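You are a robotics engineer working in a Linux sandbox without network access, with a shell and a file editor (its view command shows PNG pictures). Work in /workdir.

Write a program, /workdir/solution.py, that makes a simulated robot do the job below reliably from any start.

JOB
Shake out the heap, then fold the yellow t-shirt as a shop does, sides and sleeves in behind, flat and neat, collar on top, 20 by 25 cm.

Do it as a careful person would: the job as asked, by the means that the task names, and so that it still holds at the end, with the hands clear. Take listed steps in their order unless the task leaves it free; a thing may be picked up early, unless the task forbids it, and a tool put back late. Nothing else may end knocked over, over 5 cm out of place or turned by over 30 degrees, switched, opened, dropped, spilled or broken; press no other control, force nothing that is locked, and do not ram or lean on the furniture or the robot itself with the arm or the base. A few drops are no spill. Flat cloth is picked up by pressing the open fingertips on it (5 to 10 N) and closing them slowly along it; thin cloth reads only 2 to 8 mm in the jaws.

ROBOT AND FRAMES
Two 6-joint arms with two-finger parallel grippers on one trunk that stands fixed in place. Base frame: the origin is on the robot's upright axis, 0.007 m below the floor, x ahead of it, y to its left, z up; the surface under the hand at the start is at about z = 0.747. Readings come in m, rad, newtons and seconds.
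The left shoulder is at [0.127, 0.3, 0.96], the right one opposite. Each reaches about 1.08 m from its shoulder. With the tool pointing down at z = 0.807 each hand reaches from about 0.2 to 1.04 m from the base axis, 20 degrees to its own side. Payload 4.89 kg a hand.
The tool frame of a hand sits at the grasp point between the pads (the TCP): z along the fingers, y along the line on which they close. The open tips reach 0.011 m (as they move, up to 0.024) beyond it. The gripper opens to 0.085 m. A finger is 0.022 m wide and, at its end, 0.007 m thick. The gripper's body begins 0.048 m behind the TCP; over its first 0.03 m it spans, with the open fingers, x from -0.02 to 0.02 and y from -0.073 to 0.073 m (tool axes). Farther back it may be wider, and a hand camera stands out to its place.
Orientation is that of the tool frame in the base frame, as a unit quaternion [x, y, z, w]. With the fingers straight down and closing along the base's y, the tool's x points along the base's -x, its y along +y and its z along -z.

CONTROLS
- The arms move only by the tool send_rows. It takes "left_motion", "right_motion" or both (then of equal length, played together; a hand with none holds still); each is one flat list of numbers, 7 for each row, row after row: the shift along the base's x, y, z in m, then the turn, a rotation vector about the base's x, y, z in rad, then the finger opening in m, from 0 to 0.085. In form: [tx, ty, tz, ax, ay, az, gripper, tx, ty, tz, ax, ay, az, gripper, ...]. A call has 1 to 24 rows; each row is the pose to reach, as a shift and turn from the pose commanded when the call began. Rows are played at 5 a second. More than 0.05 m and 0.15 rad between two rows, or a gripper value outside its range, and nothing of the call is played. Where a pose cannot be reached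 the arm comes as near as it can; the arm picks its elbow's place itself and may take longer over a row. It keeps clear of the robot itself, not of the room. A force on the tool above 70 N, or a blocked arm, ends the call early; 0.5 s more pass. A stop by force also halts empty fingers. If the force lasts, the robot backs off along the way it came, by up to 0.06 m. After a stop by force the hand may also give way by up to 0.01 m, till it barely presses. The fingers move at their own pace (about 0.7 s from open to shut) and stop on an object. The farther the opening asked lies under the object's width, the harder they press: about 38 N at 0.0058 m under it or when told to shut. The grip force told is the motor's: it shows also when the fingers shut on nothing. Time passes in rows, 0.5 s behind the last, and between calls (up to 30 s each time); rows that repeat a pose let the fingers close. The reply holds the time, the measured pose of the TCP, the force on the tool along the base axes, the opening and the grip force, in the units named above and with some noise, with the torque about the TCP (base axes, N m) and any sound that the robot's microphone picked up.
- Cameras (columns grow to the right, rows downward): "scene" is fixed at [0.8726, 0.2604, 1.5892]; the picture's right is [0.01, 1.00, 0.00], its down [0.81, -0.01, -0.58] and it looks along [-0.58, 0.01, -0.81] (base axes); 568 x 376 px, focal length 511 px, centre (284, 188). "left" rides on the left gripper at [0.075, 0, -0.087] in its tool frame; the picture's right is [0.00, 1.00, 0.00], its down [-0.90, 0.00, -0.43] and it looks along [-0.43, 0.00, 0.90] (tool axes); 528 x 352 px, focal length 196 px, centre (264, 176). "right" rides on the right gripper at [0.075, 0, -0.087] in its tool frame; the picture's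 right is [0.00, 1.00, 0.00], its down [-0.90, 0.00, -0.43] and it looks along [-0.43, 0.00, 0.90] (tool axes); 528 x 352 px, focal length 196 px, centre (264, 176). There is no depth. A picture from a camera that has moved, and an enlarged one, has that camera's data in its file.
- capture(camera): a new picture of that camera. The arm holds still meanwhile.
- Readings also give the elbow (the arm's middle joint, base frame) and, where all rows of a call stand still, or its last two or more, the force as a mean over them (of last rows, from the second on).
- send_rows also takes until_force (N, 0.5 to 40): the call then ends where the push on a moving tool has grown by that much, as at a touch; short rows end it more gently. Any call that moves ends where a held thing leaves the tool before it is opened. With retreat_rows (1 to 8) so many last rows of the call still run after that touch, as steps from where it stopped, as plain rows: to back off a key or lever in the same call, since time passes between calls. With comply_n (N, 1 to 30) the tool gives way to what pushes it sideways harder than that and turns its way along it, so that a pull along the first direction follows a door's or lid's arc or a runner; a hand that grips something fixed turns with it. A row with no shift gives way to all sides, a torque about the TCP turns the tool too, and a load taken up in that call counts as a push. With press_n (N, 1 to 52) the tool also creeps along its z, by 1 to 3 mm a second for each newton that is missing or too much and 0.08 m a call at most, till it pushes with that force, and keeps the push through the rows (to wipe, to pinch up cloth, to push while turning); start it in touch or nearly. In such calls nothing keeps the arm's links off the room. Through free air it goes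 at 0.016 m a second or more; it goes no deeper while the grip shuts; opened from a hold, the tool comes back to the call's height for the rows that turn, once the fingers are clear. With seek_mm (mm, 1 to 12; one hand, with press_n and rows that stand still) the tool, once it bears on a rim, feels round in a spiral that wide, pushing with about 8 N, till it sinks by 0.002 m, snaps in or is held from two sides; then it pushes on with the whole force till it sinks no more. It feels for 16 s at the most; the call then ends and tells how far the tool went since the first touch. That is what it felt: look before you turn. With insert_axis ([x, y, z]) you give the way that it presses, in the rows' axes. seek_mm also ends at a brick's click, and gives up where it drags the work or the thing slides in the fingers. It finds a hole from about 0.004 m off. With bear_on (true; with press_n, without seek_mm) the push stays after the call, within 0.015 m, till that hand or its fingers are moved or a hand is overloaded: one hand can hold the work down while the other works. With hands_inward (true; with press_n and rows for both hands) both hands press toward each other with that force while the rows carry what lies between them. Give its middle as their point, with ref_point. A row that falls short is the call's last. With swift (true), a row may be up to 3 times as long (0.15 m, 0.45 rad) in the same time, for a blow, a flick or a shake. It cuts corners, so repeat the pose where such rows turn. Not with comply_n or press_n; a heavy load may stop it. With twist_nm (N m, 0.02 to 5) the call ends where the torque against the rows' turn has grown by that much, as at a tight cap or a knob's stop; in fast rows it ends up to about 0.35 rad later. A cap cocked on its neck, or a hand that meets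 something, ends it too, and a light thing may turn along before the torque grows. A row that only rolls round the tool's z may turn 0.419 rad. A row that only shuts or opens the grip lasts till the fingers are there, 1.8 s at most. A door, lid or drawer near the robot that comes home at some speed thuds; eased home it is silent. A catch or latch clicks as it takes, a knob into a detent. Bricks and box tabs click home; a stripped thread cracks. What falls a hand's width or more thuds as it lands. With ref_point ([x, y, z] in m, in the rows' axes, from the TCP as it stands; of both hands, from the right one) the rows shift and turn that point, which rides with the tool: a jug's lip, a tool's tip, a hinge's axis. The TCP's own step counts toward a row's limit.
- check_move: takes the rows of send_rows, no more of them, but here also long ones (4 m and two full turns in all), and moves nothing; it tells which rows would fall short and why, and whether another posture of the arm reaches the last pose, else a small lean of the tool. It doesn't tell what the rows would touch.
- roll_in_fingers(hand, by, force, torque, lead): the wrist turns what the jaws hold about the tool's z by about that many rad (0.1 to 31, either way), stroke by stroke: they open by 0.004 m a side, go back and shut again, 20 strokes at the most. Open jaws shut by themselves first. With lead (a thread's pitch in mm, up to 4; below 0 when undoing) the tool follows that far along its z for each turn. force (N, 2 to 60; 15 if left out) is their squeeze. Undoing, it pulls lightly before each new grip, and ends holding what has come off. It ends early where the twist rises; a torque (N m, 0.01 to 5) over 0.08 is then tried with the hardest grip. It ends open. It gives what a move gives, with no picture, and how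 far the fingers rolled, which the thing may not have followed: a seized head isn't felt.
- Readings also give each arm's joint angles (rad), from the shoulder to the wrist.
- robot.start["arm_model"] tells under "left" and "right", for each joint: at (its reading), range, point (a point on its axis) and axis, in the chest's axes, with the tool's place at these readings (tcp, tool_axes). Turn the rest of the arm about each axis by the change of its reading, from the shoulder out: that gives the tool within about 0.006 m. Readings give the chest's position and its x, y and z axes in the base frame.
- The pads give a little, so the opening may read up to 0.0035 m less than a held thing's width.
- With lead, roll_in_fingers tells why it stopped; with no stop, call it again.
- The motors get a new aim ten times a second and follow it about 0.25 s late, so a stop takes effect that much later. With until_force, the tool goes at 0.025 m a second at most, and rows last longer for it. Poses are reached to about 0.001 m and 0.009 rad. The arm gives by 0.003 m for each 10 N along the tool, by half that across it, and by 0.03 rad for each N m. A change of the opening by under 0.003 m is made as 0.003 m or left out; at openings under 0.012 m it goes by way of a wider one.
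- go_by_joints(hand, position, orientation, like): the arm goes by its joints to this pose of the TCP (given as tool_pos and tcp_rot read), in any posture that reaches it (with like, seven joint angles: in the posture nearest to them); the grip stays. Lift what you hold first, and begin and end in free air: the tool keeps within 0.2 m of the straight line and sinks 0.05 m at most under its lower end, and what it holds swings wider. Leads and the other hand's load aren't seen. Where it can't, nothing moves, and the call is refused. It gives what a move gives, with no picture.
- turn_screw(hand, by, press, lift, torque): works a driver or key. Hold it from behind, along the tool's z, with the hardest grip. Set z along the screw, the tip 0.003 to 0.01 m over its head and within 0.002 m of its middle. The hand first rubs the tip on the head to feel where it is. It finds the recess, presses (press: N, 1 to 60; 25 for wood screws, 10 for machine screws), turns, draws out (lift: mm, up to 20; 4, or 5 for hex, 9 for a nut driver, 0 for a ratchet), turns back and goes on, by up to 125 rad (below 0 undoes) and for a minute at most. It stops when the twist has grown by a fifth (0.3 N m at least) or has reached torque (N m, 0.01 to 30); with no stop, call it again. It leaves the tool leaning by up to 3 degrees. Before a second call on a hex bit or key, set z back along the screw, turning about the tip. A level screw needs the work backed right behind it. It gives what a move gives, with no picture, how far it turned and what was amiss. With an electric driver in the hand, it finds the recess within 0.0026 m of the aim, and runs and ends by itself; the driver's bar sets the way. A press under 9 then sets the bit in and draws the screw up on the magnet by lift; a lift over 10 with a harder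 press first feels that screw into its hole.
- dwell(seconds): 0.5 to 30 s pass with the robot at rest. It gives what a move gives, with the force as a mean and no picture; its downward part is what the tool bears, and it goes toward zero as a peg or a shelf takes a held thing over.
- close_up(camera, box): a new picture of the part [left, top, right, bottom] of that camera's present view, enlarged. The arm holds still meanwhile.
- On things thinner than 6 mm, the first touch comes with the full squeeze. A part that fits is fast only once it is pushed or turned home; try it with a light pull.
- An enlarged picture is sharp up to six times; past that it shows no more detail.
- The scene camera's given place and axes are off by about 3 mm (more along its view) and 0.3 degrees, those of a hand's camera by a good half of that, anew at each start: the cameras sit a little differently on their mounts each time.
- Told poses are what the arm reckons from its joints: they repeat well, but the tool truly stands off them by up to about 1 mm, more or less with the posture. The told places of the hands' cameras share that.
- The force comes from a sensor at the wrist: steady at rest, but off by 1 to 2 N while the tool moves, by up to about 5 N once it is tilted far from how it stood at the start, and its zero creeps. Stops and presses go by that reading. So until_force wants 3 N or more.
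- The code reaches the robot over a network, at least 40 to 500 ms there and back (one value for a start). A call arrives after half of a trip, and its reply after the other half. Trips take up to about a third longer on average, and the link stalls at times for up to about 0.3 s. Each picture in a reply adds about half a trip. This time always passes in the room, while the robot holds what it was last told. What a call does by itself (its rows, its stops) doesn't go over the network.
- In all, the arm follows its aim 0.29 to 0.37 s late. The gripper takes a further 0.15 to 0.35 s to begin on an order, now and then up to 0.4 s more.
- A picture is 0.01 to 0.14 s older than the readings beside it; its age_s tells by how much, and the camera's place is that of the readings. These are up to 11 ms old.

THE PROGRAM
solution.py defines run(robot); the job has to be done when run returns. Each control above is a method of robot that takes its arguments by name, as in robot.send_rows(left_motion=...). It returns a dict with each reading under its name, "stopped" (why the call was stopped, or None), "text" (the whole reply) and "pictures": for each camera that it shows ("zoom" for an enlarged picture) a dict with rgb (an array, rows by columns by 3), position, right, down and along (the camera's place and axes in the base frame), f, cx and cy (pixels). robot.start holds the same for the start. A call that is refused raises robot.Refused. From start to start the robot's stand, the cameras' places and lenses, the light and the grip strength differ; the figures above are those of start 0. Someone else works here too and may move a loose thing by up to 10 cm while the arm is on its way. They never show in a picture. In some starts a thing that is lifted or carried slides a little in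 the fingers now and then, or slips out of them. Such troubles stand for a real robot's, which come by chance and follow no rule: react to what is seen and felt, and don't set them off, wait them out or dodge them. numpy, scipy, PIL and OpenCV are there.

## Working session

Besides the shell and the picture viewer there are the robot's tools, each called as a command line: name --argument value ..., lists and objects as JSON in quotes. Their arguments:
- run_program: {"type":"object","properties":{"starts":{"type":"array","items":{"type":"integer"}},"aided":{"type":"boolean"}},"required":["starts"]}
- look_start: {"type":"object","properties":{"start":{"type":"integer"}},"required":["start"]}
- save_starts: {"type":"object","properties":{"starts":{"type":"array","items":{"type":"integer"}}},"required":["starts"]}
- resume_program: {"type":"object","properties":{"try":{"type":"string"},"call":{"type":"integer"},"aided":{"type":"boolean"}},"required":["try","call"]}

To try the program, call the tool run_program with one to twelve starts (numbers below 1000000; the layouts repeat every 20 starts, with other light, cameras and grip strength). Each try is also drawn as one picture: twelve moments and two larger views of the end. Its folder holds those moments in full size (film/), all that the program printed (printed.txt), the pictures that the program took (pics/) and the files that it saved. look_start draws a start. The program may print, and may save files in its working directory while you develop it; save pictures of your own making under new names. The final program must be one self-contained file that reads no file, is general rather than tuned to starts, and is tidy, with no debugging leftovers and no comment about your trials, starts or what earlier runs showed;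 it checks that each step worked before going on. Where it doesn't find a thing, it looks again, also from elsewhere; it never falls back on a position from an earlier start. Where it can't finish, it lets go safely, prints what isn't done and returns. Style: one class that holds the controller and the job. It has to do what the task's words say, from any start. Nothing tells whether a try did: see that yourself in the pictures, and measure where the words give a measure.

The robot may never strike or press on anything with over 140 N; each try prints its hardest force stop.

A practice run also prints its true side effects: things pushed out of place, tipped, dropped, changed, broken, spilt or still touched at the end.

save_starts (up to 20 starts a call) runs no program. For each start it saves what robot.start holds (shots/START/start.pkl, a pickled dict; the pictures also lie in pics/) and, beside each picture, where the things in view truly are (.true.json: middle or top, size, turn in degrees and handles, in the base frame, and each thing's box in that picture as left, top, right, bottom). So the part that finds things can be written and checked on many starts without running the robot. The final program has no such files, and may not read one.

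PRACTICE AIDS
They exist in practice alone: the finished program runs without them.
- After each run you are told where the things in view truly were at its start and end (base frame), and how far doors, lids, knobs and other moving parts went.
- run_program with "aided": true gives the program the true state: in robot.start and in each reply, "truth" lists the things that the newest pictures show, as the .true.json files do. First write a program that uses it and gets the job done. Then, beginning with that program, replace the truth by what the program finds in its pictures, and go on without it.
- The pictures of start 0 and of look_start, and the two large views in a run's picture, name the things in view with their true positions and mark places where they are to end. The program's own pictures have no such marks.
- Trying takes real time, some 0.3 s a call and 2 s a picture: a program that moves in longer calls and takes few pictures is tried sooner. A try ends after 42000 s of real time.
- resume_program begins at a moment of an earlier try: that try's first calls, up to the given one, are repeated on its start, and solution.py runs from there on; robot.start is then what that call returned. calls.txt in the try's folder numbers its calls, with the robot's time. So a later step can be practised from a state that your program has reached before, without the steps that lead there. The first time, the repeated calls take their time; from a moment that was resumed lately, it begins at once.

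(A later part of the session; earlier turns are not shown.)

```bash
cd /workdir; ls -R runs/003_start3; cat runs/003_start3/printed.txt | cut -c1-400; cat runs/003_start3/calls.txt | cut -c1-200
```

```text
runs/003_start3:
calls.txt
film
film.png
pics
printed.txt
solution.py

runs/003_start3/film:
00_0s.png
01_0s.png
02_6s.png
03_6s.png
04_12s.png
05_12s.png
06_14s.png
07_14s.png
08_22s.png
09_22s.png
10_22s.png
11_22s.png

runs/003_start3/pics:
000_left.json
000_left.png
000_right.json
000_right.png
000_scene.json
000_scene.png
008_scene.json
008_scene.png
010_right.json
010_right.png
011_zoom.json
011_zoom.png
012_zoom.json
012_zoom.png
[     0s sim 0.0] start stop=None pics=['scene', 'right', 'left'] 
     left [0.5245, 0.1979, 1.0876] F[0.0, 0.0, 0.0] o=0.0852 g=0.1 j=[0.183, 0.021, 0.0, 1.691, 1.712, 1.571, 0.183] 
     right [0.5943, -0.1816, 1.0362] F[0.0, 0.0, 0.0] o=0.0852 g=0.1 j=[0.19, 0.213, 0.0, 1.607, 1.82, 1.571, 0.19]
/workdir/runs/003_start3 ['.link', 'solution.py', 'printed.txt', 'pics']
{'name': 'yellow t-shirt', 'centre': [0.628, 0.014, 0.776], 'corners': [[0.614, -0.11, 0.744], [0.711, -0.04, 0.743], [0.643, 0.134, 0.75], [0.541, 0.083, 0.749]], 'top_z': 0.859, 'own_corners': [[0.578, 0.083, 0.747], [0.587, 0.001, 0.742], [0.62, -0.097, 0.742], [0.557, 0.078, 0.742]], 'lies_open': 0.17, 'neck': [0.683, -0.017, 0.743]}
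[     2s sim 2.8] above stop=None pics=[] 
     left [0.6275, 0.0155, 1.0005] F[0.2, -0.7, 0.0] o=0.0852 g=0.0 j=[0.426, 0.497, 0.0, 1.307, 1.806, 1.571, 0.426] 
     right [0.5006, -0.3987, 1.1] F[-0.1, -0.2, 0.5] o=0.0852 g=0.1 j=[-0.26, -0.164, 0.0, 1.831, 1.665, 1.571, -0.26]
time_s: 2.8
left_tool_pos: [0.6275, 0.0155, 1.0005]
left_tcp_rot: [0.0, 1.0, 0.0, 0.0]
left_ft_force: [0.2, -0.7, 0.0]
left_moment: [0.11, 0.03, 0.0]
left_opening: 0.0852
left_finger_force: 0.0
left_joint angles: [0.426, 0.497, 0.0, 1.307, 1.806, 1.571, 0.426]
left_elbow: [0.242, 0.3297, 1.3338]
right_tool_pos: [0.5006, -0.3987, 1.1]
right_tcp_rot: [0.0, 1.0, 0.0, -0.001]
right_ft_force: [-0.1, -0.2, 0.5]
right_moment: [0.03, -0.01, -0.01]
right_opening: 0.0852
right_finger_force: 0.1
right_joint angles: [-0.26, -0.164, 0.0, 1.831, 1.665, 1.571, -0.26]
right_elbow: [-0.005, -0.395, 1.379]
left joints allow a turn about the tool's z of: [3.491, -2.618]
right joints allow a turn about the tool's z of: [3.316, -2.793]
chest position: [0.0001, -0.0, 0.96]
chest axes: [[1.0, 0.0, 0.0], [0.0, 1.0, 0.0], [0.0, 0.0, 1.0]]
[    25s sim 5.5] down stop=None pics=[] 
     left [0.6288, 0.0125, 0.7998] F[0.1, -0.6, 0.5] o=0.0852 g=0.3 j=[0.429, 0.71, 0.0, 1.522, 2.232, 1.571, 0.429] 
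     right [0.5005, -0.3988, 1.1] F[0.1, -0.5, 0.0] o=0.0852 g=0.1 j=[-0.26, -0.164, 0.0, 1.831, 1.665, 1.571, -0.26]
[    96s sim 9.3] closed stop=None pics=[] 
     left [0.6287, 0.0128, 0.8001] F[0.6, -0.4, 1.0] o=0.0084 g=48.4 j=[0.428, 0.709, 0.0, 1.524, 2.234, 1.567, 0.428] 
     right [0.5005, -0.3988, 1.1] F[0.3, -0.1, 0.2] o=0.0852 g=0.0 j=[-0.26, -0.164, 0.0, 1.831, 1.665, 1.571, -0.26]
[   155s sim 12.0] lift stop=None pics=[] 
     left [0.5997, 0.0496, 1.1989] F[-0.1, -0.3, -1.2] o=0.0084 g=48.4 j=[0.396, 0.384, 0.0, 0.962, 1.342, 1.571, 0.396] 
     right [0.5007, -0.3988, 1.1] F[0.2, 0.1, 0.6] o=0.0852 g=0.1 j=[-0.26, -0.166, 0.0, 1.831, 1.665, 1.571, -0.26]
[   192s sim 13.7] lift2 stop=None pics=[] 
     left [0.5984, 0.0508, 1.3341] F[0.0, -0.2, -0.4] o=0.0084 g=49.3 j=[0.394, 0.693, 0.0, 0.051, 0.752, 1.573, 0.394] 
     right [0.5005, -0.3988, 1.1001] F[-0.3, 0.1, 0.8] o=0.0852 g=0.1 j=[-0.26, -0.166, 0.0, 1.831, 1.665, 1.571, -0.26]
time_s: 13.7
left_tool_pos: [0.5984, 0.0508, 1.3341]
left_tcp_rot: [0.001, 1.0, -0.001, 0.003]
left_ft_force: [0.0, -0.2, -0.4]
left_moment: [0.03, 0.01, 0.0]
left_opening: 0.0084
left_finger_force: 49.3
left_joint angles: [0.394, 0.693, 0.0, 0.051, 0.752, 1.573, 0.394]
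left_elbow: [0.3081, 0.3089, 1.2871]
left hand out of reach, approached as far as the arm can: row 4 (row 4: joint 3 at its end (1 is at the shoulder); short by 0.033 m and 0.0 rad)
right_tool_pos: [0.5005, -0.3988, 1.1001]
right_tcp_rot: [0.0, 1.0, 0.0, 0.0]
right_ft_force: [-0.3, 0.1, 0.8]
right_moment: [-0.03, -0.03, 0.0]
right_opening: 0.0852
right_finger_force: 0.1
right_joint angles: [-0.26, -0.166, 0.0, 1.831, 1.665, 1.571, -0.26]
right_elbow: [-0.006, -0.3951, 1.3789]
left joints allow a turn about the tool's z of: [3.316, -2.618]
chest position: [0.0001, -0.0, 0.96]
chest axes: [[1.0, 0.0, 0.0], [0.0, 1.0, 0.0], [0.0, 0.0, 1.0]]
   truth {'name': 'yellow t-shirt', 'centre': [0.6, 0.056, 1.259], 'corners': [[0.63, -0.011, 1.286], [0.703, 0.048, 1.205], [0.623, 0.157, 1.188], [0.503, 0.063, 1.272]], 'top_z': 1.369, 'own_corners': [[0.56, 0.092, 1.206], [0.543, 0.057, 1.192], [0.61, 0.023, 1.156], [0.553, 0.098, 1.136]], 'lies_open': 0.12, 'neck': [0.696, 0.061, 1.201]}
[   197s sim 13.7] cap stop=None pics=[] 
     left [0.5984, 0.0508, 1.3341] F[0.0, -0.2, -0.4] o=0.0084 g=49.3 j=[0.394, 0.693, 0.0, 0.051, 0.752, 1.573, 0.394] 
     right [0.5005, -0.3988, 1.1001] F[-0.3, 0.1, 0.8] o=0.0852 g=0.1 j=[-0.26, -0.166, 0.0, 1.831, 1.665, 1.571, -0.26]
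[   259s sim 17.2] look stop=stopped in row 13 (right hand): the arm was blocked; the commanded pose is now the measured one pics=[] 
     left [0.5987, 0.0508, 1.3342] F[-0.1, -0.7, -0.2] o=0.0084 g=48.6 j=[0.394, 0.709, 0.0, 0.021, 0.737, 1.573, 0.394] 
     right [0.5766, -0.3979, 1.1005] F[5.0, -3.5, 2.4] o=0.0852 g=0.0 j=[-0.6, 0.033, 0.0, 1.772, 1.36, 0.759, -1.944]
time_s: 17.2
left_tool_pos: [0.5987, 0.0508, 1.3342]
left_tcp_rot: [0.0, 1.0, -0.001, 0.004]
left_ft_force: [-0.1, -0.7, -0.2]
left_moment: [0.09, -0.01, -0.01]
left_opening: 0.0084
left_finger_force: 48.6
left_joint angles: [0.394, 0.709, 0.0, 0.021, 0.737, 1.573, 0.394]
left_elbow: [0.312, 0.307, 1.283]
right_tool_pos: [0.5766, -0.3979, 1.1005]
right_tcp_rot: [-0.489, 0.755, 0.308, 0.309]
right_ft_force: [5.0, -3.5, 2.4]
right_moment: [0.01, 0.4, 0.81]
right_opening: 0.0852
right_finger_force: 0.0
right_joint angles: [-0.6, 0.033, 0.0, 1.772, 1.36, 0.759, -1.944]
right_elbow: [0.076, -0.4221, 1.385]
right joints allow a turn about the tool's z of: [4.887, -1.047]
the right forearm leant on something, up to 28 N
chest position: [0.0002, 0.0001, 0.96]
chest axes: [[1.0, 0.0, -0.0001], [0.0, 1.0, -0.0002], [0.0001, 0.0002, 1.0]]
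stops so far: 1
stopped in row 13 (right hand): the arm was blocked; the commanded pose is now the measured one
   truth {'name': 'yellow t-shirt', 'centre': [0.6, 0.056, 1.259], 'corners': [[0.63, -0.011, 1.287], [0.704, 0.049, 1.206], [0.622, 0.157, 1.188], [0.503, 0.063, 1.273]], 'top_z': 1.369, 'own_corners': [[0.559, 0.091, 1.206], [0.543, 0.056, 1.192], [0.61, 0.024, 1.156], [0.552, 0.097, 1.136]], 'lies_open': 0.12, 'neck': [0.696, 0.061, 1.201]}
[   263s sim 17.2] cap stop=stopped in row 13 (right hand): the arm was blocked; the commanded pose is now the measured one pics=[] 
     left [0.5987, 0.0508, 1.3342] F[-0.1, -0.7, -0.2] o=0.0084 g=48.6 j=[0.394, 0.709, 0.0, 0.021, 0.737, 1.573, 0.394] 
     right [0.5766, -0.3979, 1.1005] F[5.0, -3.5, 2.4] o=0.0852 g=0.0 j=[-0.6, 0.033, 0.0, 1.772, 1.36, 0.759, -1.944]
[   268s sim 17.2] zoom stop=stopped in row 13 (right hand): the arm was blocked; the commanded pose is now the measured one pics=[] 
     left [0.5987, 0.0508, 1.3342] F[-0.1, -0.7, -0.2] o=0.0084 g=48.6 j=[0.394, 0.709, 0.0, 0.021, 0.737, 1.573, 0.394] 
     right [0.5766, -0.3979, 1.1005] F[5.0, -3.5, 2.4] o=0.0852 g=0.0 j=[-0.6, 0.033, 0.0, 1.772, 1.36, 0.759, -1.944]
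(352, 528, 3) 196.0 264.0 176.0
[   272s sim 17.2] zoom stop=stopped in row 13 (right hand): the arm was blocked; the commanded pose is now the measured one pics=[] 
     left [0.5987, 0.0508, 1.3342] F[-0.1, -0.7, -0.2] o=0.0084 g=48.6 j=[0.394, 0.709, 0.0, 0.021, 0.737, 1.573, 0.394] 
     right [0.5766, -0.3979, 1.1005] F[5.0, -3.5, 2.4] o=0.0852 g=0.0 j=[-0.6, 0.033, 0.0, 1.772, 1.36, 0.759, -1.944]
(352, 528, 3) 392.1 264.0 176.0
[   320s sim 21.7] dwell stop=None pics=[] 
     left [0.5985, 0.0504, 1.3342] F[-0.2, -0.8, -0.4] o=0.0084 g=48.9 j=[0.394, 0.709, 0.0, 0.021, 0.737, 1.573, 0.394] 
     right [0.5762, -0.3981, 1.1003] F[5.2, -3.7, 2.5] o=0.0852 g=0.1 j=[-0.6, 0.031, 0.0, 1.773, 1.361, 0.759, -1.941]
1 2.8 s send_rows
2 5.5 s send_rows
3 9.3 s send_rows
4 12.0 s send_rows
5 13.7 s send_rows
6 13.9 s capture
7 17.2 s send_rows
8 17.4 s capture
9 17.6 s close_up
10 17.9 s close_up
11 21.7 s dwell
```

View /workdir/runs/003_start3/film.png

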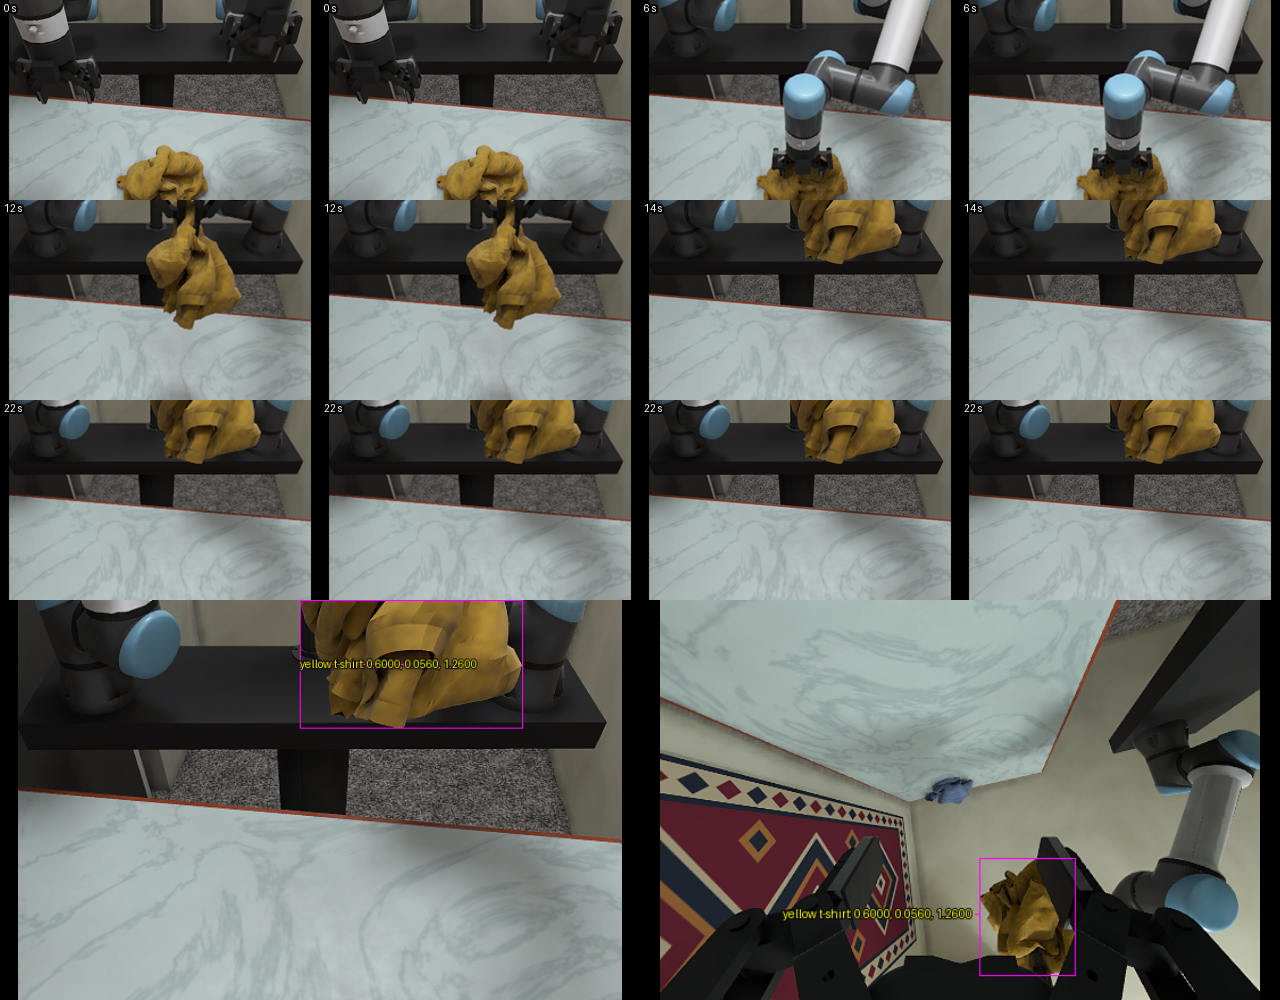

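```bash
cd /workdir; cat > dev/kin.py <<'E'
import pickle, numpy as np
from scipy.spatial.transform import Rotation as Rot
def fk(model,q,chest=np.array([0,0,0.96])):
    R=np.eye(3); t=np.zeros(3); pts=[]; axs=[]
    for i in range(7):
        p=np.array(model['point'][i]); a=np.array(model['axis'][i])
        pts.append(R@p+t+chest); axs.append(R@a)
        if np.linalg.norm(a)<0.5: continue
        Ri=Rot.from_rotvec(a/np.linalg.norm(a)*(q[i]-model['at'][i])).as_matrix()
        t=R@(p-Ri@p)+t; R=R@Ri
    return R@np.array(model['tcp'])+t+chest, R@np.array(model['tool_axes']).T, np.array(pts), np.array(axs)
if __name__=='__main__':
    np.set_printoptions(precision=4,suppress=True)
    s=pickle.load(open('shots/3/start.pkl','rb'))
    for h,q in (('right',[-0.6, 0.033, 0.0, 1.772, 1.36, 0.759, -1.944]),('left',[0,0,0,0,0,0,0]),('right',[0,0,0,0,0,0,0])):
        p,R,pts,axs=fk(s['arm_model'][h],q); print(p,R,pts,axs,sep='\n')
E
python3 dev/kin.py
python3 -c "
from PIL import Image
a=[Image.open('runs/003_start3/pics/'+n).convert('RGB') for n in ['008_scene.png','010_right.png','012_zoom.png']]+[Image.open('shots/14/pics/000_scene.png').convert('RGB')]
M=Image.new('RGB',(1136,752))
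for k,i in enumerate(a): M.paste(i,((k%2)*568,(k//2)*376))
M.resize((1704,1128),Image.LANCZOS).save('dev/o.png')"
```

```text
[ 0.5764 -0.3981  1.1004]
[[-0.3303 -0.9293  0.1652]
 [-0.5504  0.3318  0.7661]
 [-0.7668  0.1621 -0.6211]]
[[ 0.06   -0.42    0.96  ]
 [ 0.1379 -0.3061  0.96  ]
 [ 0.1379 -0.3061  0.96  ]
 [ 0.0755 -0.4222  1.3847]
 [ 0.3902 -0.6374  1.2938]
 [ 0.462  -0.5326  1.2938]
 [ 0.5529 -0.507   1.1886]]
[[ 0.      0.      1.    ]
 [ 0.5647  0.8253  0.    ]
 [ 0.      0.      0.    ]
 [ 0.5647  0.8253 -0.    ]
 [-0.5647 -0.8253  0.    ]
 [-0.7449  0.5096  0.4305]
 [ 0.1652  0.7661 -0.6211]]
[0.1601 0.044  1.777 ]
[[-1.      0.0001  0.0001]
 [-0.0001  0.     -1.    ]
 [-0.0001 -1.     -0.    ]]
[[0.06   0.42   0.96  ]
 [0.06   0.282  0.96  ]
 [0.06   0.282  0.96  ]
 [0.06   0.413  1.385 ]
 [0.06   0.413  1.777 ]
 [0.0601 0.286  1.777 ]
 [0.16   0.186  1.777 ]]
[[ 0.      0.     -1.    ]
 [-0.      1.      0.    ]
 [ 0.      0.      0.    ]
 [-0.      1.      0.    ]
 [ 0.     -1.     -0.    ]
 [ 1.      0.     -0.0001]
 [-0.0001  1.      0.    ]]
[ 0.1601 -0.0439  1.7769]
[[-1.      0.0001  0.    ]
 [ 0.     -0.0001  1.    ]
 [ 0.0001  1.      0.0001]]
[[ 0.06   -0.42    0.96  ]
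 [ 0.06   -0.282   0.96  ]
 [ 0.06   -0.282   0.96  ]
 [ 0.06   -0.413   1.385 ]
 [ 0.06   -0.413   1.7769]
 [ 0.0601 -0.2859  1.7769]
 [ 0.16   -0.186   1.7769]]
[[ 0.      0.      1.    ]
 [ 0.      1.      0.    ]
 [ 0.      0.      0.    ]
 [ 0.      1.      0.    ]
 [-0.     -1.      0.    ]
 [-1.      0.      0.0001]
 [ 0.      1.      0.0001]]
```

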